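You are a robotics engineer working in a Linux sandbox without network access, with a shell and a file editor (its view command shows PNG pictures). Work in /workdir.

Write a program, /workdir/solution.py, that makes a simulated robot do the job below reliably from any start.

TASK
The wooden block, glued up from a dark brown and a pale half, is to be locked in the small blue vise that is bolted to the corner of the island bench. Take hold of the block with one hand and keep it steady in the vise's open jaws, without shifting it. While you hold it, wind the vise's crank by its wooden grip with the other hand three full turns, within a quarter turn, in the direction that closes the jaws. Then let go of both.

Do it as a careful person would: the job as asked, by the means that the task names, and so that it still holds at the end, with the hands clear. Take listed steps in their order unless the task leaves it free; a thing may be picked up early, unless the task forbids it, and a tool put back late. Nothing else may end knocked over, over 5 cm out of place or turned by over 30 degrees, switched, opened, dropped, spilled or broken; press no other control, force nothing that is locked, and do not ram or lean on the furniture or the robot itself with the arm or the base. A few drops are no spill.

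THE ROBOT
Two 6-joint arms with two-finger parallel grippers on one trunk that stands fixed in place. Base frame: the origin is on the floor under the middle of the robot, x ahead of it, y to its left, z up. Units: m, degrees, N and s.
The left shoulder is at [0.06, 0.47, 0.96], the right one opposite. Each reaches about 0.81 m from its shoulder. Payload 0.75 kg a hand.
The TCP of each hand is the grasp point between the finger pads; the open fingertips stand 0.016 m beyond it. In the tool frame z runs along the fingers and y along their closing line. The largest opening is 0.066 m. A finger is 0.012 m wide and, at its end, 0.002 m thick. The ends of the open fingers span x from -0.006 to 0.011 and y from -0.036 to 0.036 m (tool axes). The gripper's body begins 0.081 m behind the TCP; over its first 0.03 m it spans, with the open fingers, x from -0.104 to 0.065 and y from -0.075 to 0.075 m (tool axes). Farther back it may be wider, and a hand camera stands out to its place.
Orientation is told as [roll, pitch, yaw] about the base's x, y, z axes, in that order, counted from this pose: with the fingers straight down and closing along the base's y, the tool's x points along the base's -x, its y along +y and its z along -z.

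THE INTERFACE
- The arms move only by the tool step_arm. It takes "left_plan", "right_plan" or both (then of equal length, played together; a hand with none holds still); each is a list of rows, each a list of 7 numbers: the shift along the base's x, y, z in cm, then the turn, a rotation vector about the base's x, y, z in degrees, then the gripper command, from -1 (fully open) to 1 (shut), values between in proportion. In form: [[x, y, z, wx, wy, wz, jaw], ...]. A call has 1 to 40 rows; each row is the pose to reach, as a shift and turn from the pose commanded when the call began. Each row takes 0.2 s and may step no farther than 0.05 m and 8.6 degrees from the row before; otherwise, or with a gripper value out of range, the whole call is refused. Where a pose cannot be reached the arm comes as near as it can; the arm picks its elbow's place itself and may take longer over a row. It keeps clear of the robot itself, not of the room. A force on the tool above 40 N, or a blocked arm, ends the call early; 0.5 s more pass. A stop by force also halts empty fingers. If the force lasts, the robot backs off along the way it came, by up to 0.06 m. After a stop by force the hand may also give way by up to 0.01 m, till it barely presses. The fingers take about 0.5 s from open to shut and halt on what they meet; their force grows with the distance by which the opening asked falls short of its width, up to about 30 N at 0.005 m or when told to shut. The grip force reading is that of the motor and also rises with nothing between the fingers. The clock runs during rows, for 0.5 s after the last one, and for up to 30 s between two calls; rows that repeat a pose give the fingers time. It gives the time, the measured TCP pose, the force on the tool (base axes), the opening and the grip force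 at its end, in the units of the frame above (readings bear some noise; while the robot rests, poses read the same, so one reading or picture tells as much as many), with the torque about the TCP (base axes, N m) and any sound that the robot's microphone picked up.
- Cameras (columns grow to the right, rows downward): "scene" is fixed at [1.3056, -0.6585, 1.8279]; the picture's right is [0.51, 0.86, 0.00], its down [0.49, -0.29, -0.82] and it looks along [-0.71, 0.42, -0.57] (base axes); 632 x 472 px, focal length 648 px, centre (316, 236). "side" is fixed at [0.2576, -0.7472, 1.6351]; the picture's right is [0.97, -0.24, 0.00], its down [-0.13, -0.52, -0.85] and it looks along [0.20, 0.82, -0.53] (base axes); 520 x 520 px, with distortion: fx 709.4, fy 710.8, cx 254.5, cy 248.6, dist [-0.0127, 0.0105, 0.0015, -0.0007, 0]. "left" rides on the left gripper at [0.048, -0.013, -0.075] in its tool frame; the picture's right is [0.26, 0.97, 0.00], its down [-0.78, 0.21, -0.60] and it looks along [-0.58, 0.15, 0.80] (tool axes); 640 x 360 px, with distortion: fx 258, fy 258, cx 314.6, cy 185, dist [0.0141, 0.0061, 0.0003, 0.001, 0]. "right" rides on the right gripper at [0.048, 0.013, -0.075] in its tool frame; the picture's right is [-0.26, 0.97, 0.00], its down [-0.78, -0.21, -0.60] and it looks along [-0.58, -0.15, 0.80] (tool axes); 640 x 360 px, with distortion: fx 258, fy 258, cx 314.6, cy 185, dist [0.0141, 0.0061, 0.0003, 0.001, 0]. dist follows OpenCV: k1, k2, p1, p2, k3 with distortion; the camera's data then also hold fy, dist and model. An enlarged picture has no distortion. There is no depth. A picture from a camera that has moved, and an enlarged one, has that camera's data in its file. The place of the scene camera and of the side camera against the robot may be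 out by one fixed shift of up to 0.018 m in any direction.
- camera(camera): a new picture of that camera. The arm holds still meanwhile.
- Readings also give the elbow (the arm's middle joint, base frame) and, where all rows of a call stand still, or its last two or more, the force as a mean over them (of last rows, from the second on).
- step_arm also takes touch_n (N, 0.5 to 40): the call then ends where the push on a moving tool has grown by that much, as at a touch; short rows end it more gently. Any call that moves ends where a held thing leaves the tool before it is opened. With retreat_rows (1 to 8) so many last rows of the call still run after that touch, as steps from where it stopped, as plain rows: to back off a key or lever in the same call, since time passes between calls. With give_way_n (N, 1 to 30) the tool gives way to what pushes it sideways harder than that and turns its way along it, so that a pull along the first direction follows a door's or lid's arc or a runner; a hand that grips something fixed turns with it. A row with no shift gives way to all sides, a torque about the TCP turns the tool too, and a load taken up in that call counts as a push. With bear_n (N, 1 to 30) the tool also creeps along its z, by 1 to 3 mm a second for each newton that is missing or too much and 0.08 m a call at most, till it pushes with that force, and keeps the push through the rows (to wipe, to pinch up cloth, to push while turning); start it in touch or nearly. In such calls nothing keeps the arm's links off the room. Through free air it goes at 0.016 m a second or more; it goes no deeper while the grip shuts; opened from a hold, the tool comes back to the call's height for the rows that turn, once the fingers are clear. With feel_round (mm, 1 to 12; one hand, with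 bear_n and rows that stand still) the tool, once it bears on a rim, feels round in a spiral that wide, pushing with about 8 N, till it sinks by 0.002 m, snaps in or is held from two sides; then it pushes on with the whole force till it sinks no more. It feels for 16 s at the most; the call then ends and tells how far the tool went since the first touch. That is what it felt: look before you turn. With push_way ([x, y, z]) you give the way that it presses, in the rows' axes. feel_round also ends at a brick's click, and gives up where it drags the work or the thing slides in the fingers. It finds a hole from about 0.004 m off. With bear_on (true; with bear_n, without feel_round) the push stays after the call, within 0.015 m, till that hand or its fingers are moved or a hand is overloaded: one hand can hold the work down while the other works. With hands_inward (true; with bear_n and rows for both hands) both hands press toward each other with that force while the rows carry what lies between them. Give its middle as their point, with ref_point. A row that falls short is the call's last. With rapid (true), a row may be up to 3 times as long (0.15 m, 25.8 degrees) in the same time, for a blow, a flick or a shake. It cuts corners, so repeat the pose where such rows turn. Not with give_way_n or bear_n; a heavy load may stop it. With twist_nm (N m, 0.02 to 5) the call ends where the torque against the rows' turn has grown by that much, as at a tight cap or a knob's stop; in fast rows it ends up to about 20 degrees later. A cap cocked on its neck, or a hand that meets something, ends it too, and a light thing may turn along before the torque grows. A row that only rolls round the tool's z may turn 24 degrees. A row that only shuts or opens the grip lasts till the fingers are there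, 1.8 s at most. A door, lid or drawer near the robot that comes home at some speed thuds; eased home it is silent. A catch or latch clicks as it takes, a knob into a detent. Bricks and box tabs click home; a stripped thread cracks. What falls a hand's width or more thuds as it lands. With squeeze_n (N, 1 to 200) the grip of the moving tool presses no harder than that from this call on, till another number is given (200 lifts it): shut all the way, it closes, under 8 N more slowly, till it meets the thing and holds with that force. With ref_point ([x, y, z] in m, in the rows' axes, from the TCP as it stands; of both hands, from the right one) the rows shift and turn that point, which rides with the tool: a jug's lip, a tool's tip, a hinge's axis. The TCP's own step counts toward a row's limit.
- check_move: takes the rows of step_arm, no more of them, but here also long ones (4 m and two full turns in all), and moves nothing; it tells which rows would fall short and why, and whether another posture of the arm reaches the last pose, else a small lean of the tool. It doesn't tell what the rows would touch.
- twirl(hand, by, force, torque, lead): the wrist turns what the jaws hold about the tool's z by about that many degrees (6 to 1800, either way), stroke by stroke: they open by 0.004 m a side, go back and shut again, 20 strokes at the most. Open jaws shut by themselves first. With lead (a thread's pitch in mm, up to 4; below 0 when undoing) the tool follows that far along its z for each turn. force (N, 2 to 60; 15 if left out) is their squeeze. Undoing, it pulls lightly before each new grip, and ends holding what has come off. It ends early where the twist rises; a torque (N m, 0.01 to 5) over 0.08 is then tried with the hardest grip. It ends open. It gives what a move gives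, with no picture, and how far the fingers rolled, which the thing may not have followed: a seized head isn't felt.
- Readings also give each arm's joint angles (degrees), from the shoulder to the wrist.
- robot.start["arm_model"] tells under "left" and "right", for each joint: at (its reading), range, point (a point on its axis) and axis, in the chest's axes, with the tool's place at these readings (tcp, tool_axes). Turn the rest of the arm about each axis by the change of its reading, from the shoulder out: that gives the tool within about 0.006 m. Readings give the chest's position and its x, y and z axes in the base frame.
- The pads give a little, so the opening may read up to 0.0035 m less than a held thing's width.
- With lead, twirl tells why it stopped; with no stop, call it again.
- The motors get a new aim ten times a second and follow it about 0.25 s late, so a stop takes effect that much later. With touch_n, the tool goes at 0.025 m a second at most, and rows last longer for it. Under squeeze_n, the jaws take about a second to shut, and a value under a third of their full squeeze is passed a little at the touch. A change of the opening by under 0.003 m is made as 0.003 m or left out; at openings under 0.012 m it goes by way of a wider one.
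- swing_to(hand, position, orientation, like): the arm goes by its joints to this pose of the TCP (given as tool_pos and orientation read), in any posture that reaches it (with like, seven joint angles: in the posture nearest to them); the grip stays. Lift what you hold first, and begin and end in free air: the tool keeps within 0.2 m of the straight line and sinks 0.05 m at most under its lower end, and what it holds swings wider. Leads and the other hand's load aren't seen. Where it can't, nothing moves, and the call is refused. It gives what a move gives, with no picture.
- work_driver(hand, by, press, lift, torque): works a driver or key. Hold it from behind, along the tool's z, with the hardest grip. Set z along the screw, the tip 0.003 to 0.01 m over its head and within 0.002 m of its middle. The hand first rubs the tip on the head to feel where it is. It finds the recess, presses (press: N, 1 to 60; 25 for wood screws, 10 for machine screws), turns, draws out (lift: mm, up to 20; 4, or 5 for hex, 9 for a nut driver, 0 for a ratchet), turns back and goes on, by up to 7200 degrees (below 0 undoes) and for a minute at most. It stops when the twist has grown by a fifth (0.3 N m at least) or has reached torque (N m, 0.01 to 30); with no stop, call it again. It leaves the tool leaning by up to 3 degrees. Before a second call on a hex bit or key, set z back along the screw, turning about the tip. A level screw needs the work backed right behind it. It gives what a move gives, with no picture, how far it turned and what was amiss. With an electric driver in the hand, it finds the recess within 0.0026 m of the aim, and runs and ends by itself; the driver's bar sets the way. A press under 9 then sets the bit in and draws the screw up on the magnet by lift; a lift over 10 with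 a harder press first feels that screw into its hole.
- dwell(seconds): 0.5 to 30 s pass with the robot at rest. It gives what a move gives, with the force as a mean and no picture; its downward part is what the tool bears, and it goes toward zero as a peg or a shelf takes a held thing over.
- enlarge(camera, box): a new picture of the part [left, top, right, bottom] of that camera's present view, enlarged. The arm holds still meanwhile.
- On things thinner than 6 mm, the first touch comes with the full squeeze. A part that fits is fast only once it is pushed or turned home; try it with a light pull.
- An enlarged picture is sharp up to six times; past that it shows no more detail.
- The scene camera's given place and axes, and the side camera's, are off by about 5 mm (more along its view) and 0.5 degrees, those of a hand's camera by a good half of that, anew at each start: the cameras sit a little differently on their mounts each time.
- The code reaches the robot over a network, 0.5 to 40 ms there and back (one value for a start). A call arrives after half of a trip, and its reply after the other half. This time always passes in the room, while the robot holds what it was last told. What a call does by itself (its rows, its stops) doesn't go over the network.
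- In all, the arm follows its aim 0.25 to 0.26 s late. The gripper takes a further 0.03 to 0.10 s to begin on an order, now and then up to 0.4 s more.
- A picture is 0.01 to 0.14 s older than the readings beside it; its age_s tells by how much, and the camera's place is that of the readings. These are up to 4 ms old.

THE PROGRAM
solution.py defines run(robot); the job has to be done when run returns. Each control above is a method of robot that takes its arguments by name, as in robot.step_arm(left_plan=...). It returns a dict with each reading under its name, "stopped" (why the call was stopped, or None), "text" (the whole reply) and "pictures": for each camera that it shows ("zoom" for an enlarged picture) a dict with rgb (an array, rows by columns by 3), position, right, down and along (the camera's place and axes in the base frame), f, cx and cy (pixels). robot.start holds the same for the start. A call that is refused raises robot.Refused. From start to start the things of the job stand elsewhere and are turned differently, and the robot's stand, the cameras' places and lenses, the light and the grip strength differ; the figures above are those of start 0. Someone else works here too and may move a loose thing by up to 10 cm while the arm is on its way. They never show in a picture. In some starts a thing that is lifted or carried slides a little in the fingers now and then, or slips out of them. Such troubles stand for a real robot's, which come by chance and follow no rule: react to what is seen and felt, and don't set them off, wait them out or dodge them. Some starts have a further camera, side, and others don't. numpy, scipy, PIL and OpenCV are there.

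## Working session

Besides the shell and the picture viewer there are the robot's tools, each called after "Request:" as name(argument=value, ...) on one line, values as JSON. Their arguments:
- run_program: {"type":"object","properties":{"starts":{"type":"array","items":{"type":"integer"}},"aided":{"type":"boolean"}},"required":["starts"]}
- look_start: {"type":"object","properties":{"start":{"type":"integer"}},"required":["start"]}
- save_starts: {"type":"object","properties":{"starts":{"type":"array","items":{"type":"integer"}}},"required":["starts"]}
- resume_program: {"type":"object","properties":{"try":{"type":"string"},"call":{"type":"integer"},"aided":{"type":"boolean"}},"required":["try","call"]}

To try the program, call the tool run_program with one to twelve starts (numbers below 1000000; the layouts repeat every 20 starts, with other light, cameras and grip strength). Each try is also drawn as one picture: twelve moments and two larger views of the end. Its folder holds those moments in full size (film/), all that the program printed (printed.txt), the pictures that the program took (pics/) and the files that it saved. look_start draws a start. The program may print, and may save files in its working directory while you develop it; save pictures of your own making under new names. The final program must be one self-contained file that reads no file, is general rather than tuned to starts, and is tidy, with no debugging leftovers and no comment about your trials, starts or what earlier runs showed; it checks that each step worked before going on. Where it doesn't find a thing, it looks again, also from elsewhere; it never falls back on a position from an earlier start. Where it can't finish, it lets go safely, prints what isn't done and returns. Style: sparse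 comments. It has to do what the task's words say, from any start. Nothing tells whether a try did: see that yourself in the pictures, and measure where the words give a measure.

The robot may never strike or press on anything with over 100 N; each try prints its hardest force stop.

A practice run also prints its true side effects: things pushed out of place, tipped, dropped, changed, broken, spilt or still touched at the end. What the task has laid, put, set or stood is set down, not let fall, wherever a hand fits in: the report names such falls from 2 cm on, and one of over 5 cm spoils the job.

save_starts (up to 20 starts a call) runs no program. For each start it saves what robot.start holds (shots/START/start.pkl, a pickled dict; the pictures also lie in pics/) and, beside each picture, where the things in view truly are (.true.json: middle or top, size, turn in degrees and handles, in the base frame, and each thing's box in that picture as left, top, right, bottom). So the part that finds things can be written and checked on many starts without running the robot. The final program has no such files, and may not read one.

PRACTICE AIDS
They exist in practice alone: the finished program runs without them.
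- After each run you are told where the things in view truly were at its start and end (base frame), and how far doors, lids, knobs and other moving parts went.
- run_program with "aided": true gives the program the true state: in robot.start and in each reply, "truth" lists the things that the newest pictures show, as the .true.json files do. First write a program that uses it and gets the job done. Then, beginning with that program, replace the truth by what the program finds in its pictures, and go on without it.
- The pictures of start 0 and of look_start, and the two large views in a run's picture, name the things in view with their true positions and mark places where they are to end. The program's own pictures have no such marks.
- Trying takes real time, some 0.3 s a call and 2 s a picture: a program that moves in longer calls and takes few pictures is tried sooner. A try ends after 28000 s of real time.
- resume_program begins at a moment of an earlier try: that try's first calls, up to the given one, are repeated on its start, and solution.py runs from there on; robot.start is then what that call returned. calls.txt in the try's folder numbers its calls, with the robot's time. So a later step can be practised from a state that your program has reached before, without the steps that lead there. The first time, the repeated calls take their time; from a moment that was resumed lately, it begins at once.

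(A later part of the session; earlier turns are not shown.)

Request:
run_program(starts=[100,101,102,103,104,105,106,107,108,109])

```text
start 100: the program ran to its end; ended at 186 s after 159 calls; force stops 0; side effects: none; picture: runs/028_start100/film.png
truly, at the start (base frame, m): glued block middle [0.59, 0.141, 0.935], turned 0.0 degrees; vise crank middle [0.59, -0.025, 0.922], turned to 0.0 degrees (shut 0.0, open 1800.0); resin lamp plug middle [0.542, 0.64, 0.935], turned 90.0 degrees; paint mixer plug middle [0.542, 0.81, 0.935], turned 90.0 degrees; pouring medium pump middle [0.565, 0.38, 1.025], slid to -0.0 (shut 0.0, open 0.013)
truly, at the end (base frame, m): glued block middle [0.592, 0.143, 0.935], turned 0.0 degrees; vise crank middle [0.597, -0.001, 0.921], turned to 1092.4 degrees (shut 0.0, open 1800.0); vise jaw middle [0.59, 0.09, 0.917], slid to 0.0243 (shut -0.001, open 0.041); pouring medium pump middle [0.565, 0.38, 1.025], slid to -0.0 (shut 0.0, open 0.013); pouring medium jar middle [0.55, 0.38, 0.921], turned 90.0 degrees; badge press lever middle [0.852, 0.246, 1.143], turned to -0.0 degrees (shut 0.0, open 80.0); badge press ram middle [0.89, 0.21, 0.946], slid to -0.0 (shut -0.001, open 0.036)
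truly, parts that move: vise crank turns from 0 (shut) to 1800 (open) degrees: 0 at the start, 0 to 1092.5 on the way, 1092.4 at the end; pouring medium pump slides from 0 (shut) to 13 (open) mm: -0 at the start, -0 to -0 on the way, -0 at the end; vise jaw slides from -1 (shut) to 41 (open) mm: 0 at the start, 0 to 24.3 on the way, 24.3 at the end; badge press lever turns from 0 (shut) to 80 (open) degrees: -0 at the start, -0 to -0 on the way, -0 at the end; badge press ram slides from -1 (shut) to 36 (open) mm: -0 at the start, -0 to -0 on the way, -0 at the end; badge press die tray slides from 0 (shut) to 85 (open) mm: 0 at the start, 0 to 0 on the way, 0 at the end; resin lamp start button slides from 0 (shut) to 4 (open) mm: -0 at the start, -0 to -0 on the way, -0 at the end

start 101: the program ran to its end; ended at 201 s after 170 calls; force stops 0; side effects: none; picture: runs/028_start101/film.png
truly, at the start (base frame, m): glued block middle [0.54, 0.141, 0.935], turned 0.0 degrees; vise crank middle [0.54, -0.025, 0.922], turned to 0.0 degrees (shut 0.0, open 1800.0); pouring medium pump middle [0.515, 0.38, 1.025], slid to -0.0 (shut 0.0, open 0.013); vise jaw middle [0.54, 0.066, 0.917], slid to 0.0 (shut -0.001, open 0.041); pouring medium jar middle [0.5, 0.38, 0.921], turned 90.0 degrees
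truly, at the end (base frame, m): glued block middle [0.541, 0.143, 0.935], turned 0.0 degrees; vise crank middle [0.549, 0.0, 0.921], turned to 1096.6 degrees (shut 0.0, open 1800.0); vise jaw middle [0.54, 0.091, 0.917], slid to 0.0244 (shut -0.001, open 0.041); pouring medium pump middle [0.515, 0.38, 1.025], slid to -0.0 (shut 0.0, open 0.013); pouring medium jar middle [0.5, 0.38, 0.921], turned 90.0 degrees; badge press lever middle [0.802, 0.246, 1.143], turned to -0.0 degrees (shut 0.0, open 80.0); badge press ram middle [0.84, 0.21, 0.946], slid to -0.0 (shut -0.001, open 0.036)
truly, parts that move: vise crank turns from 0 (shut) to 1800 (open) degrees: 0 at the start, 0 to 1097 on the way, 1096.6 at the end; pouring medium pump slides from 0 (shut) to 13 (open) mm: -0 at the start, -0 to -0 on the way, -0 at the end; vise jaw slides from -1 (shut) to 41 (open) mm: 0 at the start, 0 to 24.4 on the way, 24.4 at the end; badge press lever turns from 0 (shut) to 80 (open) degrees: -0 at the start, -0 to -0 on the way, -0 at the end; badge press ram slides from -1 (shut) to 36 (open) mm: -0 at the start, -0 to -0 on the way, -0 at the end; badge press die tray slides from 0 (shut) to 85 (open) mm: 0 at the start, 0 to 0 on the way, 0 at the end; resin lamp start button slides from 0 (shut) to 4 (open) mm: -0 at the start, -0 to -0 on the way, -0 at the end

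start 102: the program ran to its end; ended at 191 s after 162 calls; force stops 0; side effects: none; picture: runs/028_start102/film.png
truly, at the start (base frame, m): glued block middle [0.54, 0.141, 0.935], turned 0.0 degrees; vise crank middle [0.54, -0.025, 0.922], turned to 0.0 degrees (shut 0.0, open 1800.0); resin lamp plug middle [0.492, 0.64, 0.935], turned 90.0 degrees; pouring medium pump middle [0.515, 0.38, 1.025], slid to -0.0 (shut 0.0, open 0.013); resin lamp cord middle [0.549, 0.614, 0.863]
truly, at the end (base frame, m): glued block middle [0.542, 0.143, 0.935], turned 0.0 degrees; vise crank middle [0.548, -0.001, 0.921], turned to 1094.0 degrees (shut 0.0, open 1800.0); vise jaw middle [0.54, 0.09, 0.917], slid to 0.0243 (shut -0.001, open 0.041); pouring medium pump middle [0.515, 0.38, 1.025], slid to -0.0 (shut 0.0, open 0.013); pouring medium jar middle [0.5, 0.38, 0.921], turned 90.0 degrees; badge press lever middle [0.802, 0.246, 1.143], turned to -0.0 degrees (shut 0.0, open 80.0); badge press ram middle [0.84, 0.21, 0.946], slid to -0.0 (shut -0.001, open 0.036)
truly, parts that move: vise crank turns from 0 (shut) to 1800 (open) degrees: 0 at the start, 0 to 1094.2 on the way, 1094 at the end; pouring medium pump slides from 0 (shut) to 13 (open) mm: -0 at the start, -0 to -0 on the way, -0 at the end; vise jaw slides from -1 (shut) to 41 (open) mm: 0 at the start, 0 to 24.3 on the way, 24.3 at the end; badge press lever turns from 0 (shut) to 80 (open) degrees: -0 at the start, -0 to -0 on the way, -0 at the end; badge press ram slides from -1 (shut) to 36 (open) mm: -0 at the start, -0 to -0 on the way, -0 at the end; badge press die tray slides from 0 (shut) to 85 (open) mm: 0 at the start, 0 to 0 on the way, 0 at the end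; resin lamp start button slides from 0 (shut) to 4 (open) mm: -0 at the start, -0 to -0 on the way, -0 at the end

start 103: the program ran to its end; ended at 195 s after 161 calls; force stops 0; side effects: none; picture: runs/028_start103/film.png
truly, at the start (base frame, m): glued block middle [0.54, 0.141, 0.935], turned 0.0 degrees; vise crank middle [0.54, -0.025, 0.922], turned to 0.0 degrees (shut 0.0, open 1800.0); pouring medium pump middle [0.515, 0.38, 1.025], slid to -0.0 (shut 0.0, open 0.013); vise jaw middle [0.54, 0.066, 0.917], slid to 0.0 (shut -0.001, open 0.041); pouring medium jar middle [0.5, 0.38, 0.921], turned 90.0 degrees
truly, at the end (base frame, m): glued block middle [0.542, 0.143, 0.935], turned 0.0 degrees; vise crank middle [0.548, -0.001, 0.921], turned to 1094.3 degrees (shut 0.0, open 1800.0); vise jaw middle [0.54, 0.09, 0.917], slid to 0.0243 (shut -0.001, open 0.041); pouring medium pump middle [0.515, 0.38, 1.025], slid to -0.0 (shut 0.0, open 0.013); pouring medium jar middle [0.5, 0.38, 0.921], turned 90.0 degrees; badge blank middle [0.679, 0.334, 0.852], turned 89.0 degrees; badge press lever middle [0.802, 0.246, 1.143], turned to -0.0 degrees (shut 0.0, open 80.0); badge press ram middle [0.84, 0.21, 0.946], slid to -0.0 (shut -0.001, open 0.036); badge blank middle [0.759, 0.336, 0.852], turned 88.0 degrees
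truly, parts that move: vise crank turns from 0 (shut) to 1800 (open) degrees: 0 at the start, 0 to 1094.3 on the way, 1094.3 at the end; pouring medium pump slides from 0 (shut) to 13 (open) mm: -0 at the start, -0 to -0 on the way, -0 at the end; vise jaw slides from -1 (shut) to 41 (open) mm: 0 at the start, 0 to 24.3 on the way, 24.3 at the end; badge press lever turns from 0 (shut) to 80 (open) degrees: -0 at the start, -0 to -0 on the way, -0 at the end; badge press ram slides from -1 (shut) to 36 (open) mm: -0 at the start, -0 to -0 on the way, -0 at the end; badge press die tray slides from 0 (shut) to 85 (open) mm: 0 at the start, 0 to 0 on the way, 0 at the end; resin lamp start button slides from 0 (shut) to 4 (open) mm: -0 at the start, -0 to -0 on the way, -0 at the end

start 104: the program ran to its end; ended at 192 s after 164 calls; force stops 0; side effects: none; picture: runs/028_start104/film.png
truly, at the start (base frame, m): glued block middle [0.54, 0.141, 0.935], turned 0.0 degrees; vise crank middle [0.54, -0.025, 0.922], turned to 0.0 degrees (shut 0.0, open 1800.0); resin lamp plug middle [0.492, 0.64, 0.935], turned 90.0 degrees; paint mixer plug middle [0.492, 0.81, 0.935], turned 90.0 degrees; pouring medium pump middle [0.515, 0.38, 1.025], slid to -0.0 (shut 0.0, open 0.013); vise jaw middle [0.54, 0.066, 0.917], slid to 0.0 (shut -0.001, open 0.041); resin lamp cord middle [0.549, 0.614, 0.863]
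truly, at the end (base frame, m): glued block middle [0.542, 0.143, 0.935], turned 0.0 degrees; vise crank middle [0.549, 0.0, 0.921], turned to 1096.8 degrees (shut 0.0, open 1800.0); vise jaw middle [0.54, 0.091, 0.917], slid to 0.0244 (shut -0.001, open 0.041); pouring medium pump middle [0.515, 0.38, 1.025], slid to -0.0 (shut 0.0, open 0.013); pouring medium jar middle [0.5, 0.38, 0.921], turned 90.0 degrees; badge press lever middle [0.802, 0.246, 1.143], turned to -0.0 degrees (shut 0.0, open 80.0); badge blank middle [0.749, 0.334, 0.852], turned 89.0 degrees; badge press ram middle [0.84, 0.21, 0.946], slid to -0.0 (shut -0.001, open 0.036)
truly, parts that move: vise crank turns from 0 (shut) to 1800 (open) degrees: 0 at the start, 0 to 1098.1 on the way, 1096.8 at the end; pouring medium pump slides from 0 (shut) to 13 (open) mm: -0 at the start, -0 to -0 on the way, -0 at the end; vise jaw slides from -1 (shut) to 41 (open) mm: 0 at the start, 0 to 24.4 on the way, 24.4 at the end; badge press lever turns from 0 (shut) to 80 (open) degrees: -0 at the start, -0 to -0 on the way, -0 at the end; badge press ram slides from -1 (shut) to 36 (open) mm: -0 at the start, -0 to -0 on the way, -0 at the end; badge press die tray slides from 0 (shut) to 85 (open) mm: 0 at the start, 0 to 0 on the way, 0 at the end; resin lamp start button slides from 0 (shut) to 4 (open) mm: -0 at the start, -0 to -0 on the way, -0 at the end

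start 105: the program ran to its end; ended at 181 s after 155 calls; force stops 0; side effects: none; picture: runs/028_start105/film.png
truly, at the start (base frame, m): glued block middle [0.59, 0.141, 0.935], turned 0.0 degrees; vise crank middle [0.59, -0.025, 0.922], turned to 0.0 degrees (shut 0.0, open 1800.0); resin lamp plug middle [0.542, 0.64, 0.935], turned 90.0 degrees; pouring medium pump middle [0.565, 0.38, 1.025], slid to -0.0 (shut 0.0, open 0.013)
truly, at the end (base frame, m): glued block middle [0.592, 0.143, 0.935], turned 0.0 degrees; vise crank middle [0.598, -0.001, 0.921], turned to 1094.8 degrees (shut 0.0, open 1800.0); vise jaw middle [0.59, 0.09, 0.917], slid to 0.0243 (shut -0.001, open 0.041); pouring medium pump middle [0.565, 0.38, 1.025], slid to -0.0 (shut 0.0, open 0.013); pouring medium jar middle [0.55, 0.38, 0.921], turned 90.0 degrees; badge blank middle [0.706, 0.334, 0.852], turned 89.0 degrees; badge press lever middle [0.852, 0.246, 1.143], turned to -0.0 degrees (shut 0.0, open 80.0); badge blank middle [0.786, 0.336, 0.852], turned 88.0 degrees; badge press ram middle [0.89, 0.21, 0.946], slid to -0.0 (shut -0.001, open 0.036)
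truly, parts that move: vise crank turns from 0 (shut) to 1800 (open) degrees: 0 at the start, 0 to 1094.9 on the way, 1094.8 at the end; pouring medium pump slides from 0 (shut) to 13 (open) mm: -0 at the start, -0 to -0 on the way, -0 at the end; vise jaw slides from -1 (shut) to 41 (open) mm: 0 at the start, 0 to 24.3 on the way, 24.3 at the end; badge press lever turns from 0 (shut) to 80 (open) degrees: -0 at the start, -0 to -0 on the way, -0 at the end; badge press ram slides from -1 (shut) to 36 (open) mm: -0 at the start, -0 to -0 on the way, -0 at the end; badge press die tray slides from 0 (shut) to 85 (open) mm: 0 at the start, 0 to 0 on the way, 0 at the end; resin lamp start button slides from 0 (shut) to 4 (open) mm: -0 at the start, -0 to -0 on the way, -0 at the end

start 106: the program ran to its end; ended at 196 s after 168 calls; force stops 0; side effects: none; picture: runs/028_start106/film.png
truly, at the start (base frame, m): glued block middle [0.54, 0.141, 0.935], turned 0.0 degrees; vise crank middle [0.54, -0.025, 0.922], turned to 0.0 degrees (shut 0.0, open 1800.0); pouring medium pump middle [0.515, 0.38, 1.025], slid to -0.0 (shut 0.0, open 0.013); vise jaw middle [0.54, 0.066, 0.917], slid to 0.0 (shut -0.001, open 0.041); pouring medium jar middle [0.5, 0.38, 0.921], turned 90.0 degrees
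truly, at the end (base frame, m): glued block middle [0.542, 0.143, 0.935], turned 0.0 degrees; vise crank middle [0.547, -0.001, 0.921], turned to 1093.1 degrees (shut 0.0, open 1800.0); vise jaw middle [0.54, 0.09, 0.917], slid to 0.0243 (shut -0.001, open 0.041); pouring medium pump middle [0.515, 0.38, 1.025], slid to -0.0 (shut 0.0, open 0.013); pouring medium jar middle [0.5, 0.38, 0.921], turned 90.0 degrees; badge press lever middle [0.802, 0.246, 1.143], turned to -0.0 degrees (shut 0.0, open 80.0); badge press ram middle [0.84, 0.21, 0.946], slid to -0.0 (shut -0.001, open 0.036)
truly, parts that move: vise crank turns from 0 (shut) to 1800 (open) degrees: 0 at the start, 0 to 1093.2 on the way, 1093.1 at the end; pouring medium pump slides from 0 (shut) to 13 (open) mm: -0 at the start, -0 to -0 on the way, -0 at the end; vise jaw slides from -1 (shut) to 41 (open) mm: 0 at the start, 0 to 24.3 on the way, 24.3 at the end; badge press lever turns from 0 (shut) to 80 (open) degrees: -0 at the start, -0 to -0 on the way, -0 at the end; badge press ram slides from -1 (shut) to 36 (open) mm: -0 at the start, -0 to -0 on the way, -0 at the end; badge press die tray slides from 0 (shut) to 85 (open) mm: 0 at the start, 0 to 0 on the way, 0 at the end; resin lamp start button slides from 0 (shut) to 4 (open) mm: -0 at the start, -0 to -0 on the way, -0 at the end

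start 107: the program ran to its end; ended at 184 s after 161 calls; force stops 0; side effects: none; picture: runs/028_start107/film.png
truly, at the start (base frame, m): glued block middle [0.59, 0.141, 0.935], turned 0.0 degrees; vise crank middle [0.59, -0.025, 0.922], turned to 0.0 degrees (shut 0.0, open 1800.0); pouring medium pump middle [0.565, 0.38, 1.025], slid to -0.0 (shut 0.0, open 0.013); pouring medium jar middle [0.55, 0.38, 0.921], turned 90.0 degrees; resin lamp plug middle [0.542, 0.64, 0.935], turned 90.0 degrees; resin lamp cord middle [0.599, 0.614, 0.863]
truly, at the end (base frame, m): glued block middle [0.592, 0.143, 0.935], turned 0.0 degrees; vise crank middle [0.598, -0.001, 0.921], turned to 1094.5 degrees (shut 0.0, open 1800.0); vise jaw middle [0.59, 0.09, 0.917], slid to 0.0243 (shut -0.001, open 0.041); pouring medium pump middle [0.565, 0.38, 1.025], slid to -0.0 (shut 0.0, open 0.013); pouring medium jar middle [0.55, 0.38, 0.921], turned 90.0 degrees; badge press lever middle [0.852, 0.246, 1.143], turned to -0.0 degrees (shut 0.0, open 80.0); badge press ram middle [0.89, 0.21, 0.946], slid to -0.0 (shut -0.001, open 0.036)
truly, parts that move: vise crank turns from 0 (shut) to 1800 (open) degrees: 0 at the start, 0 to 1094.6 on the way, 1094.5 at the end; pouring medium pump slides from 0 (shut) to 13 (open) mm: -0 at the start, -0 to -0 on the way, -0 at the end; vise jaw slides from -1 (shut) to 41 (open) mm: 0 at the start, 0 to 24.3 on the way, 24.3 at the end; badge press lever turns from 0 (shut) to 80 (open) degrees: -0 at the start, -0 to -0 on the way, -0 at the end; badge press ram slides from -1 (shut) to 36 (open) mm: -0 at the start, -0 to -0 on the way, -0 at the end; badge press die tray slides from 0 (shut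) to 85 (open) mm: 0 at the start, 0 to 0 on the way, 0 at the end

start 108: the program ran to its end; ended at 198 s after 167 calls; force stops 0; side effects: none; picture: runs/028_start108/film.png
truly, at the start (base frame, m): glued block middle [0.54, 0.141, 0.935], turned 0.0 degrees; vise crank middle [0.54, -0.025, 0.922], turned to 0.0 degrees (shut 0.0, open 1800.0); pouring medium pump middle [0.515, 0.38, 1.025], slid to -0.0 (shut 0.0, open 0.013); pouring medium jar middle [0.5, 0.38, 0.921], turned 90.0 degrees; resin lamp cord middle [0.549, 0.614, 0.863]
truly, at the end (base frame, m): glued block middle [0.542, 0.143, 0.935], turned 0.0 degrees; vise crank middle [0.547, -0.001, 0.921], turned to 1092.0 degrees (shut 0.0, open 1800.0); vise jaw middle [0.54, 0.09, 0.917], slid to 0.0243 (shut -0.001, open 0.041); pouring medium pump middle [0.515, 0.38, 1.025], slid to -0.0 (shut 0.0, open 0.013); pouring medium jar middle [0.5, 0.38, 0.921], turned 90.0 degrees; badge press lever middle [0.802, 0.246, 1.143], turned to -0.0 degrees (shut 0.0, open 80.0); badge press ram middle [0.84, 0.21, 0.946], slid to -0.0 (shut -0.001, open 0.036)
truly, parts that move: vise crank turns from 0 (shut) to 1800 (open) degrees: 0 at the start, 0 to 1092.1 on the way, 1092 at the end; pouring medium pump slides from 0 (shut) to 13 (open) mm: -0 at the start, -0 to -0 on the way, -0 at the end; vise jaw slides from -1 (shut) to 41 (open) mm: 0 at the start, 0 to 24.3 on the way, 24.3 at the end; badge press lever turns from 0 (shut) to 80 (open) degrees: -0 at the start, -0 to -0 on the way, -0 at the end; badge press ram slides from -1 (shut) to 36 (open) mm: -0 at the start, -0 to -0 on the way, -0 at the end; badge press die tray slides from 0 (shut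) to 85 (open) mm: 0 at the start, 0 to 0 on the way, 0 at the end; resin lamp start button slides from 0 (shut) to 4 (open) mm: -0 at the start, -0 to -0 on the way, -0 at the end

start 109: the program ran to its end; ended at 195 s after 162 calls; force stops 0; side effects: none; picture: runs/028_start109/film.png
truly, at the start (base frame, m): glued block middle [0.54, 0.141, 0.935], turned 0.0 degrees; vise crank middle [0.54, -0.025, 0.922], turned to 0.0 degrees (shut 0.0, open 1800.0); resin lamp plug middle [0.492, 0.64, 0.935], turned 90.0 degrees; pouring medium pump middle [0.515, 0.38, 1.025], slid to -0.0 (shut 0.0, open 0.013); resin lamp cord middle [0.549, 0.614, 0.863]
truly, at the end (base frame, m): glued block middle [0.542, 0.143, 0.935], turned 0.0 degrees; vise crank middle [0.549, 0.0, 0.921], turned to 1096.5 degrees (shut 0.0, open 1800.0); vise jaw middle [0.54, 0.091, 0.917], slid to 0.0244 (shut -0.001, open 0.041); pouring medium pump middle [0.515, 0.38, 1.025], slid to -0.0 (shut 0.0, open 0.013); pouring medium jar middle [0.5, 0.38, 0.921], turned 90.0 degrees; badge blank middle [0.63, 0.334, 0.852], turned 89.0 degrees; badge press lever middle [0.802, 0.246, 1.143], turned to -0.0 degrees (shut 0.0, open 80.0); badge blank middle [0.71, 0.336, 0.852], turned 88.0 degrees; badge press ram middle [0.84, 0.21, 0.946], slid to -0.0 (shut -0.001, open 0.036)
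truly, parts that move: vise crank turns from 0 (shut) to 1800 (open) degrees: 0 at the start, 0 to 1097.7 on the way, 1096.5 at the end; pouring medium pump slides from 0 (shut) to 13 (open) mm: -0 at the start, -0 to -0 on the way, -0 at the end; vise jaw slides from -1 (shut) to 41 (open) mm: 0 at the start, 0 to 24.4 on the way, 24.4 at the end; badge press lever turns from 0 (shut) to 80 (open) degrees: -0 at the start, -0 to -0 on the way, -0 at the end; badge press ram slides from -1 (shut) to 36 (open) mm: -0 at the start, -0 to -0 on the way, -0 at the end; badge press die tray slides from 0 (shut) to 85 (open) mm: 0 at the start, 0 to 0 on the way, 0 at the end; resin lamp start button slides from 0 (shut) to 4 (open) mm: -0 at the start, -0 to -0 on the way, -0 at the end
```

Request:
run_program(starts=[110,111,112,113,114,115,116,117,118,119])

```text
start 110: the program ran to its end; ended at 192 s after 161 calls; force stops 0; side effects: none; picture: runs/029_start110/film.png
truly, at the start (base frame, m): glued block middle [0.54, 0.141, 0.935], turned 0.0 degrees; vise crank middle [0.54, -0.025, 0.922], turned to 0.0 degrees (shut 0.0, open 1800.0); resin lamp plug middle [0.492, 0.64, 0.935], turned 90.0 degrees; pouring medium pump middle [0.515, 0.38, 1.025], slid to -0.0 (shut 0.0, open 0.013); vise jaw middle [0.54, 0.066, 0.917], slid to 0.0 (shut -0.001, open 0.041); resin lamp cord middle [0.549, 0.614, 0.863]
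truly, at the end (base frame, m): glued block middle [0.541, 0.143, 0.935], turned 0.0 degrees; vise crank middle [0.549, 0.0, 0.921], turned to 1096.3 degrees (shut 0.0, open 1800.0); vise jaw middle [0.54, 0.091, 0.917], slid to 0.0244 (shut -0.001, open 0.041); pouring medium pump middle [0.515, 0.38, 1.025], slid to -0.0 (shut 0.0, open 0.013); pouring medium jar middle [0.5, 0.38, 0.921], turned 90.0 degrees; badge blank middle [0.61, 0.334, 0.852], turned 89.0 degrees; badge press lever middle [0.802, 0.246, 1.143], turned to -0.0 degrees (shut 0.0, open 80.0); badge blank middle [0.69, 0.336, 0.852], turned 88.0 degrees; badge press ram middle [0.84, 0.21, 0.946], slid to -0.0 (shut -0.001, open 0.036); badge blank middle [0.77, 0.334, 0.852], turned 88.0 degrees
truly, parts that move: vise crank turns from 0 (shut) to 1800 (open) degrees: 0 at the start, 0 to 1098.4 on the way, 1096.3 at the end; pouring medium pump slides from 0 (shut) to 13 (open) mm: -0 at the start, -0 to -0 on the way, -0 at the end; vise jaw slides from -1 (shut) to 41 (open) mm: 0 at the start, 0 to 24.4 on the way, 24.4 at the end; badge press lever turns from 0 (shut) to 80 (open) degrees: -0 at the start, -0 to -0 on the way, -0 at the end; badge press ram slides from -1 (shut) to 36 (open) mm: -0 at the start, -0 to -0 on the way, -0 at the end; badge press die tray slides from 0 (shut) to 85 (open) mm: 0 at the start, 0 to 0 on the way, 0 at the end

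start 111: the program ran to its end; ended at 186 s after 162 calls; force stops 0; side effects: none; picture: runs/029_start111/film.png
truly, at the start (base frame, m): glued block middle [0.54, 0.141, 0.935], turned 0.0 degrees; vise crank middle [0.54, -0.025, 0.922], turned to 0.0 degrees (shut 0.0, open 1800.0); pouring medium pump middle [0.515, 0.38, 1.025], slid to -0.0 (shut 0.0, open 0.013); pouring medium jar middle [0.5, 0.38, 0.921], turned 90.0 degrees; resin lamp plug middle [0.492, 0.64, 0.935], turned 90.0 degrees; resin lamp cord middle [0.549, 0.614, 0.863]; vise jaw middle [0.54, 0.066, 0.917], slid to 0.0 (shut -0.001, open 0.041)
truly, at the end (base frame, m): glued block middle [0.541, 0.143, 0.935], turned 0.0 degrees; vise crank middle [0.547, -0.001, 0.921], turned to 1093.0 degrees (shut 0.0, open 1800.0); vise jaw middle [0.54, 0.09, 0.917], slid to 0.0243 (shut -0.001, open 0.041); pouring medium pump middle [0.515, 0.38, 1.025], slid to -0.0 (shut 0.0, open 0.013); pouring medium jar middle [0.5, 0.38, 0.921], turned 90.0 degrees; badge press lever middle [0.802, 0.246, 1.143], turned to -0.0 degrees (shut 0.0, open 80.0); badge press ram middle [0.84, 0.21, 0.946], slid to -0.0 (shut -0.001, open 0.036)
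truly, parts that move: vise crank turns from 0 (shut) to 1800 (open) degrees: 0 at the start, 0 to 1093.1 on the way, 1093 at the end; pouring medium pump slides from 0 (shut) to 13 (open) mm: -0 at the start, -0 to -0 on the way, -0 at the end; vise jaw slides from -1 (shut) to 41 (open) mm: 0 at the start, 0 to 24.3 on the way, 24.3 at the end; badge press lever turns from 0 (shut) to 80 (open) degrees: -0 at the start, -0 to -0 on the way, -0 at the end; badge press ram slides from -1 (shut) to 36 (open) mm: -0 at the start, -0 to -0 on the way, -0 at the end; badge press die tray slides from 0 (shut) to 85 (open) mm: 0 at the start, 0 to 0 on the way, 0 at the end; resin lamp start button slides from 0 (shut) to 4 (open) mm: -0 at the start, -0 to -0 on the way, -0 at the end

start 112: the program ran to its end; ended at 187 s after 158 calls; force stops 0; side effects: none; picture: runs/029_start112/film.png
truly, at the start (base frame, m): glued block middle [0.54, 0.141, 0.935], turned 0.0 degrees; vise crank middle [0.54, -0.025, 0.922], turned to 0.0 degrees (shut 0.0, open 1800.0); pouring medium pump middle [0.515, 0.38, 1.025], slid to -0.0 (shut 0.0, open 0.013); pouring medium jar middle [0.5, 0.38, 0.921], turned 90.0 degrees; resin lamp cord middle [0.549, 0.614, 0.863]
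truly, at the end (base frame, m): glued block middle [0.543, 0.143, 0.935], turned 0.0 degrees; vise crank middle [0.548, -0.001, 0.921], turned to 1095.1 degrees (shut 0.0, open 1800.0); vise jaw middle [0.54, 0.09, 0.917], slid to 0.0243 (shut -0.001, open 0.041); pouring medium pump middle [0.515, 0.38, 1.025], slid to -0.0 (shut 0.0, open 0.013); pouring medium jar middle [0.5, 0.38, 0.921], turned 90.0 degrees; badge press lever middle [0.802, 0.246, 1.143], turned to -0.0 degrees (shut 0.0, open 80.0)
truly, parts that move: vise crank turns from 0 (shut) to 1800 (open) degrees: 0 at the start, 0 to 1095.2 on the way, 1095.1 at the end; pouring medium pump slides from 0 (shut) to 13 (open) mm: -0 at the start, -0 to -0 on the way, -0 at the end; vise jaw slides from -1 (shut) to 41 (open) mm: 0 at the start, 0 to 24.3 on the way, 24.3 at the end; badge press lever turns from 0 (shut) to 80 (open) degrees: -0 at the start, -0 to -0 on the way, -0 at the end; badge press ram slides from -1 (shut) to 36 (open) mm: -0 at the start, -0 to -0 on the way, -0 at the end; badge press die tray slides from 0 (shut) to 85 (open) mm: 0 at the start, 0 to 0 on the way, 0 at the end

start 113: the program ran to its end; ended at 185 s after 167 calls; force stops 0; side effects: none; picture: runs/029_start113/film.png
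truly, at the start (base frame, m): glued block middle [0.54, 0.141, 0.935], turned 0.0 degrees; vise crank middle [0.54, -0.025, 0.922], turned to 0.0 degrees (shut 0.0, open 1800.0); pouring medium pump middle [0.515, 0.38, 1.025], slid to -0.0 (shut 0.0, open 0.013); vise jaw middle [0.54, 0.066, 0.917], slid to 0.0 (shut -0.001, open 0.041); pouring medium jar middle [0.5, 0.38, 0.921], turned 90.0 degrees
truly, at the end (base frame, m): glued block middle [0.542, 0.143, 0.935], turned 0.0 degrees; vise crank middle [0.547, -0.001, 0.921], turned to 1092.2 degrees (shut 0.0, open 1800.0); vise jaw middle [0.54, 0.09, 0.917], slid to 0.0243 (shut -0.001, open 0.041); pouring medium pump middle [0.515, 0.38, 1.025], slid to -0.0 (shut 0.0, open 0.013); pouring medium jar middle [0.5, 0.38, 0.921], turned 90.0 degrees; badge press lever middle [0.802, 0.246, 1.143], turned to -0.0 degrees (shut 0.0, open 80.0); badge press ram middle [0.84, 0.21, 0.946], slid to -0.0 (shut -0.001, open 0.036)
truly, parts that move: vise crank turns from 0 (shut) to 1800 (open) degrees: 0 at the start, 0 to 1092.2 on the way, 1092.2 at the end; pouring medium pump slides from 0 (shut) to 13 (open) mm: -0 at the start, -0 to -0 on the way, -0 at the end; vise jaw slides from -1 (shut) to 41 (open) mm: 0 at the start, 0 to 24.3 on the way, 24.3 at the end; badge press lever turns from 0 (shut) to 80 (open) degrees: -0 at the start, -0 to -0 on the way, -0 at the end; badge press ram slides from -1 (shut) to 36 (open) mm: -0 at the start, -0 to -0 on the way, -0 at the end; badge press die tray slides from 0 (shut) to 85 (open) mm: 0 at the start, 0 to 0 on the way, 0 at the end; resin lamp start button slides from 0 (shut) to 4 (open) mm: -0 at the start, -0 to -0 on the way, -0 at the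 end

start 114: the program ran to its end; ended at 192 s after 162 calls; force stops 0; side effects: none; picture: runs/029_start114/film.png
truly, at the start (base frame, m): glued block middle [0.54, 0.141, 0.935], turned 0.0 degrees; vise crank middle [0.54, -0.025, 0.922], turned to 0.0 degrees (shut 0.0, open 1800.0); resin lamp plug middle [0.492, 0.64, 0.935], turned 90.0 degrees; paint mixer plug middle [0.492, 0.81, 0.935], turned 90.0 degrees; pouring medium pump middle [0.515, 0.38, 1.025], slid to -0.0 (shut 0.0, open 0.013); resin lamp cord middle [0.549, 0.614, 0.863]
truly, at the end (base frame, m): glued block middle [0.542, 0.143, 0.935], turned 0.0 degrees; vise crank middle [0.547, -0.001, 0.921], turned to 1093.2 degrees (shut 0.0, open 1800.0); vise jaw middle [0.54, 0.09, 0.917], slid to 0.0243 (shut -0.001, open 0.041); pouring medium pump middle [0.515, 0.38, 1.025], slid to -0.0 (shut 0.0, open 0.013); pouring medium jar middle [0.5, 0.38, 0.921], turned 90.0 degrees; badge press lever middle [0.802, 0.246, 1.143], turned to -0.0 degrees (shut 0.0, open 80.0); badge press ram middle [0.84, 0.21, 0.946], slid to -0.0 (shut -0.001, open 0.036)
truly, parts that move: vise crank turns from 0 (shut) to 1800 (open) degrees: 0 at the start, 0 to 1093.2 on the way, 1093.2 at the end; pouring medium pump slides from 0 (shut) to 13 (open) mm: -0 at the start, -0 to -0 on the way, -0 at the end; vise jaw slides from -1 (shut) to 41 (open) mm: 0 at the start, 0 to 24.3 on the way, 24.3 at the end; badge press lever turns from 0 (shut) to 80 (open) degrees: -0 at the start, -0 to -0 on the way, -0 at the end; badge press ram slides from -1 (shut) to 36 (open) mm: -0 at the start, -0 to -0 on the way, -0 at the end; badge press die tray slides from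 0 (shut) to 85 (open) mm: 0 at the start, 0 to 0 on the way, 0 at the end; resin lamp start button slides from 0 (shut) to 4 (open) mm: -0 at the start, -0 to -0 on the way, -0 at the end

start 115: the program ran to its end; ended at 208 s after 179 calls; force stops 0; side effects: none; picture: runs/029_start115/film.png
truly, at the start (base frame, m): glued block middle [0.54, 0.141, 0.935], turned 0.0 degrees; vise crank middle [0.54, -0.025, 0.922], turned to 0.0 degrees (shut 0.0, open 1800.0); resin lamp plug middle [0.492, 0.64, 0.935], turned 90.0 degrees; pouring medium pump middle [0.515, 0.38, 1.025], slid to -0.0 (shut 0.0, open 0.013); resin lamp cord middle [0.549, 0.614, 0.863]
truly, at the end (base frame, m): glued block middle [0.542, 0.143, 0.935], turned 0.0 degrees; vise crank middle [0.546, -0.001, 0.922], turned to 1091.2 degrees (shut 0.0, open 1800.0); vise jaw middle [0.54, 0.09, 0.917], slid to 0.0242 (shut -0.001, open 0.041); pouring medium pump middle [0.515, 0.38, 1.025], slid to -0.0 (shut 0.0, open 0.013); pouring medium jar middle [0.5, 0.38, 0.921], turned 90.0 degrees; badge press lever middle [0.802, 0.246, 1.143], turned to -0.0 degrees (shut 0.0, open 80.0); badge blank middle [0.728, 0.334, 0.852], turned 89.0 degrees; badge press ram middle [0.84, 0.21, 0.946], slid to -0.0 (shut -0.001, open 0.036)
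truly, parts that move: vise crank turns from 0 (shut) to 1800 (open) degrees: 0 at the start, 0 to 1091.3 on the way, 1091.2 at the end; pouring medium pump slides from 0 (shut) to 13 (open) mm: -0 at the start, -0 to -0 on the way, -0 at the end; vise jaw slides from -1 (shut) to 41 (open) mm: 0 at the start, 0 to 24.3 on the way, 24.2 at the end; badge press lever turns from 0 (shut) to 80 (open) degrees: -0 at the start, -0 to -0 on the way, -0 at the end; badge press ram slides from -1 (shut) to 36 (open) mm: -0 at the start, -0 to -0 on the way, -0 at the end; badge press die tray slides from 0 (shut) to 85 (open) mm: 0 at the start, 0 to 0 on the way, 0 at the end; resin lamp start button slides from 0 (shut) to 4 (open) mm: -0 at the start, -0 to -0 on the way, -0 at the end

start 116: the program ran to its end; ended at 190 s after 157 calls; force stops 0; side effects: none; picture: runs/029_start116/film.png
truly, at the start (base frame, m): glued block middle [0.54, 0.141, 0.935], turned 0.0 degrees; vise crank middle [0.54, -0.025, 0.922], turned to 0.0 degrees (shut 0.0, open 1800.0); pouring medium pump middle [0.515, 0.38, 1.025], slid to -0.0 (shut 0.0, open 0.013); pouring medium jar middle [0.5, 0.38, 0.921], turned 90.0 degrees; resin lamp cord middle [0.549, 0.614, 0.863]
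truly, at the end (base frame, m): glued block middle [0.542, 0.143, 0.935], turned 0.0 degrees; vise crank middle [0.548, -0.001, 0.921], turned to 1095.3 degrees (shut 0.0, open 1800.0); vise jaw middle [0.54, 0.091, 0.917], slid to 0.0243 (shut -0.001, open 0.041); pouring medium pump middle [0.515, 0.38, 1.025], slid to -0.0 (shut 0.0, open 0.013); pouring medium jar middle [0.5, 0.38, 0.921], turned 90.0 degrees; badge press lever middle [0.802, 0.246, 1.143], turned to -0.0 degrees (shut 0.0, open 80.0); badge blank middle [0.748, 0.334, 0.852], turned 89.0 degrees; badge press ram middle [0.84, 0.21, 0.946], slid to -0.0 (shut -0.001, open 0.036)
truly, parts that move: vise crank turns from 0 (shut) to 1800 (open) degrees: 0 at the start, 0 to 1095.4 on the way, 1095.3 at the end; pouring medium pump slides from 0 (shut) to 13 (open) mm: -0 at the start, -0 to -0 on the way, -0 at the end; vise jaw slides from -1 (shut) to 41 (open) mm: 0 at the start, 0 to 24.3 on the way, 24.3 at the end; badge press lever turns from 0 (shut) to 80 (open) degrees: -0 at the start, -0 to -0 on the way, -0 at the end; badge press ram slides from -1 (shut) to 36 (open) mm: -0 at the start, -0 to -0 on the way, -0 at the end; badge press die tray slides from 0 (shut) to 85 (open) mm: 0 at the start, 0 to 0 on the way, 0 at the end; resin lamp start button slides from 0 (shut) to 4 (open) mm: -0 at the start, -0 to -0 on the way, -0 at the end

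start 117: the program ran to its end; ended at 200 s after 174 calls; force stops 0; side effects: none; picture: runs/029_start117/film.png
truly, at the start (base frame, m): glued block middle [0.54, 0.191, 0.935], turned 0.0 degrees; vise crank middle [0.54, 0.025, 0.922], turned to 0.0 degrees (shut 0.0, open 1800.0); vise jaw middle [0.54, 0.116, 0.917], slid to 0.0 (shut -0.001, open 0.041); pouring medium pump middle [0.515, 0.43, 1.025], slid to -0.0 (shut 0.0, open 0.013)
truly, at the end (base frame, m): glued block middle [0.541, 0.193, 0.935], turned 0.0 degrees; vise crank middle [0.548, 0.049, 0.921], turned to 1094.6 degrees (shut 0.0, open 1800.0); vise jaw middle [0.54, 0.14, 0.917], slid to 0.0243 (shut -0.001, open 0.041); pouring medium pump middle [0.515, 0.43, 1.025], slid to -0.0 (shut 0.0, open 0.013); pouring medium jar middle [0.5, 0.43, 0.921], turned 90.0 degrees; badge press lever middle [0.802, 0.296, 1.143], turned to -0.0 degrees (shut 0.0, open 80.0); badge press ram middle [0.84, 0.26, 0.946], slid to -0.0 (shut -0.001, open 0.036)
truly, parts that move: vise crank turns from 0 (shut) to 1800 (open) degrees: 0 at the start, 0 to 1094.9 on the way, 1094.6 at the end; vise jaw slides from -1 (shut) to 41 (open) mm: 0 at the start, 0 to 24.3 on the way, 24.3 at the end; pouring medium pump slides from 0 (shut) to 13 (open) mm: -0 at the start, -0 to -0 on the way, -0 at the end; badge press lever turns from 0 (shut) to 80 (open) degrees: -0 at the start, -0 to -0 on the way, -0 at the end; badge press ram slides from -1 (shut) to 36 (open) mm: -0 at the start, -0 to -0 on the way, -0 at the end; badge press die tray slides from 0 (shut) to 85 (open) mm: 0 at the start, 0 to 0 on the way, 0 at the end; resin lamp start button slides from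 0 (shut) to 4 (open) mm: -0 at the start, -0 to -0 on the way, -0 at the end

start 118: the program ran to its end; ended at 194 s after 171 calls; force stops 0; side effects: none; picture: runs/029_start118/film.png
truly, at the start (base frame, m): glued block middle [0.54, 0.141, 0.935], turned 0.0 degrees; vise crank middle [0.54, -0.025, 0.922], turned to 0.0 degrees (shut 0.0, open 1800.0); resin lamp plug middle [0.492, 0.64, 0.935], turned 90.0 degrees; paint mixer plug middle [0.492, 0.81, 0.935], turned 90.0 degrees; pouring medium pump middle [0.515, 0.38, 1.025], slid to -0.0 (shut 0.0, open 0.013); resin lamp cord middle [0.549, 0.614, 0.863]
truly, at the end (base frame, m): glued block middle [0.542, 0.143, 0.935], turned 0.0 degrees; vise crank middle [0.546, -0.001, 0.922], turned to 1091.1 degrees (shut 0.0, open 1800.0); vise jaw middle [0.54, 0.09, 0.917], slid to 0.0242 (shut -0.001, open 0.041); pouring medium pump middle [0.515, 0.38, 1.025], slid to -0.0 (shut 0.0, open 0.013); pouring medium jar middle [0.5, 0.38, 0.921], turned 90.0 degrees; badge blank middle [0.611, 0.334, 0.852], turned 89.0 degrees; badge press lever middle [0.802, 0.246, 1.143], turned to -0.0 degrees (shut 0.0, open 80.0); badge blank middle [0.691, 0.336, 0.852], turned 88.0 degrees; badge press ram middle [0.84, 0.21, 0.946], slid to -0.0 (shut -0.001, open 0.036)
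truly, parts that move: vise crank turns from 0 (shut) to 1800 (open) degrees: 0 at the start, 0 to 1091.3 on the way, 1091.1 at the end; pouring medium pump slides from 0 (shut) to 13 (open) mm: -0 at the start, -0 to -0 on the way, -0 at the end; vise jaw slides from -1 (shut) to 41 (open) mm: 0 at the start, 0 to 24.3 on the way, 24.2 at the end; badge press lever turns from 0 (shut) to 80 (open) degrees: -0 at the start, -0 to -0 on the way, -0 at the end; badge press ram slides from -1 (shut) to 36 (open) mm: -0 at the start, -0 to -0 on the way, -0 at the end; badge press die tray slides from 0 (shut) to 85 (open) mm: 0 at the start, 0 to 0 on the way, 0 at the end

start 119: the program ran to its end; ended at 182 s after 162 calls; force stops 0; side effects: none; picture: runs/029_start119/film.png
truly, at the start (base frame, m): glued block middle [0.54, 0.141, 0.935], turned 0.0 degrees; vise crank middle [0.54, -0.025, 0.922], turned to 0.0 degrees (shut 0.0, open 1800.0); pouring medium pump middle [0.515, 0.38, 1.025], slid to -0.0 (shut 0.0, open 0.013); vise jaw middle [0.54, 0.066, 0.917], slid to 0.0 (shut -0.001, open 0.041); pouring medium jar middle [0.5, 0.38, 0.921], turned 90.0 degrees
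truly, at the end (base frame, m): glued block middle [0.541, 0.143, 0.935], turned 0.0 degrees; vise crank middle [0.549, 0.0, 0.921], turned to 1096.2 degrees (shut 0.0, open 1800.0); vise jaw middle [0.54, 0.091, 0.917], slid to 0.0244 (shut -0.001, open 0.041); pouring medium pump middle [0.515, 0.38, 1.025], slid to -0.0 (shut 0.0, open 0.013); pouring medium jar middle [0.5, 0.38, 0.921], turned 90.0 degrees; badge blank middle [0.611, 0.334, 0.852], turned 89.0 degrees; badge press lever middle [0.802, 0.246, 1.143], turned to -0.0 degrees (shut 0.0, open 80.0); badge blank middle [0.691, 0.336, 0.852], turned 88.0 degrees; badge press ram middle [0.84, 0.21, 0.946], slid to -0.0 (shut -0.001, open 0.036); badge blank middle [0.771, 0.334, 0.852], turned 88.0 degrees
truly, parts that move: vise crank turns from 0 (shut) to 1800 (open) degrees: 0 at the start, 0 to 1098.4 on the way, 1096.2 at the end; pouring medium pump slides from 0 (shut) to 13 (open) mm: -0 at the start, -0 to -0 on the way, -0 at the end; vise jaw slides from -1 (shut) to 41 (open) mm: 0 at the start, 0 to 24.4 on the way, 24.4 at the end; badge press lever turns from 0 (shut) to 80 (open) degrees: -0 at the start, -0 to -0 on the way, -0 at the end; badge press ram slides from -1 (shut) to 36 (open) mm: -0 at the start, -0 to -0 on the way, -0 at the end; badge press die tray slides from 0 (shut) to 85 (open) mm: 0 at the start, 0 to 0 on the way, 0 at the end
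```

```bash
cd /workdir && cmp solution.py dev/final_v1.py && echo same; cat runs/028_*/printed.txt runs/029_*/printed.txt | wc -c; for d in runs/028_* runs/029_*; do echo -n "$(basename $d):$(grep -c swing $d/calls.txt)/$(grep -c camera $d/calls.txt) "; done
```

```text
same
0
028_start100:1/74 028_start101:1/77 028_start102:1/75 028_start103:1/74 028_start104:1/76 028_start105:1/72 028_start106:1/76 028_start107:1/75 028_start108:1/76 028_start109:1/73 029_start110:1/73 029_start111:1/75 029_start112:1/72 029_start113:1/76 029_start114:1/74 029_start115:1/82 029_start116:1/72 029_start117:1/80 029_start118:1/78 029_start119:1/73 
```

```bash
cd /workdir && cmp solution.py dev/final_v1.py && echo same && wc -l solution.py && grep -nE "truth|open\(|pickle|imwrite|\.save\(" solution.py; ls runs | tail -22; ls runs/029_start117
```

```text
same
820 solution.py
027_start36
027_start39
028_start100
028_start101
028_start102
028_start103
028_start104
028_start105
028_start106
028_start107
028_start108
028_start109
029_start110
029_start111
029_start112
029_start113
029_start114
029_start115
029_start116
029_start117
029_start118
029_start119
calls.txt
film
film.png
pics
printed.txt
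solution.py
```

View /workdir/runs/029_start117/film.png

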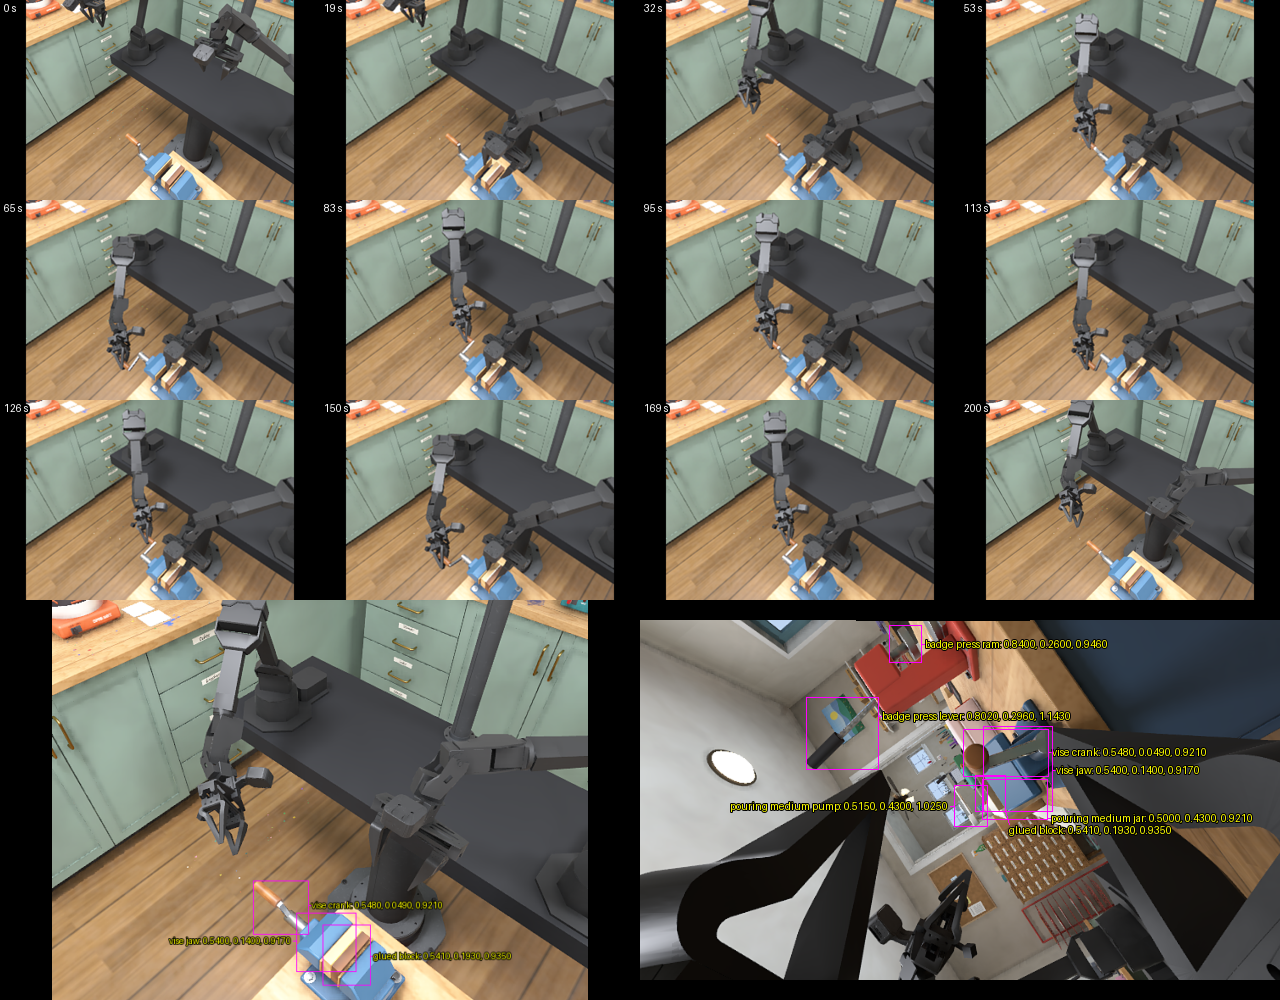

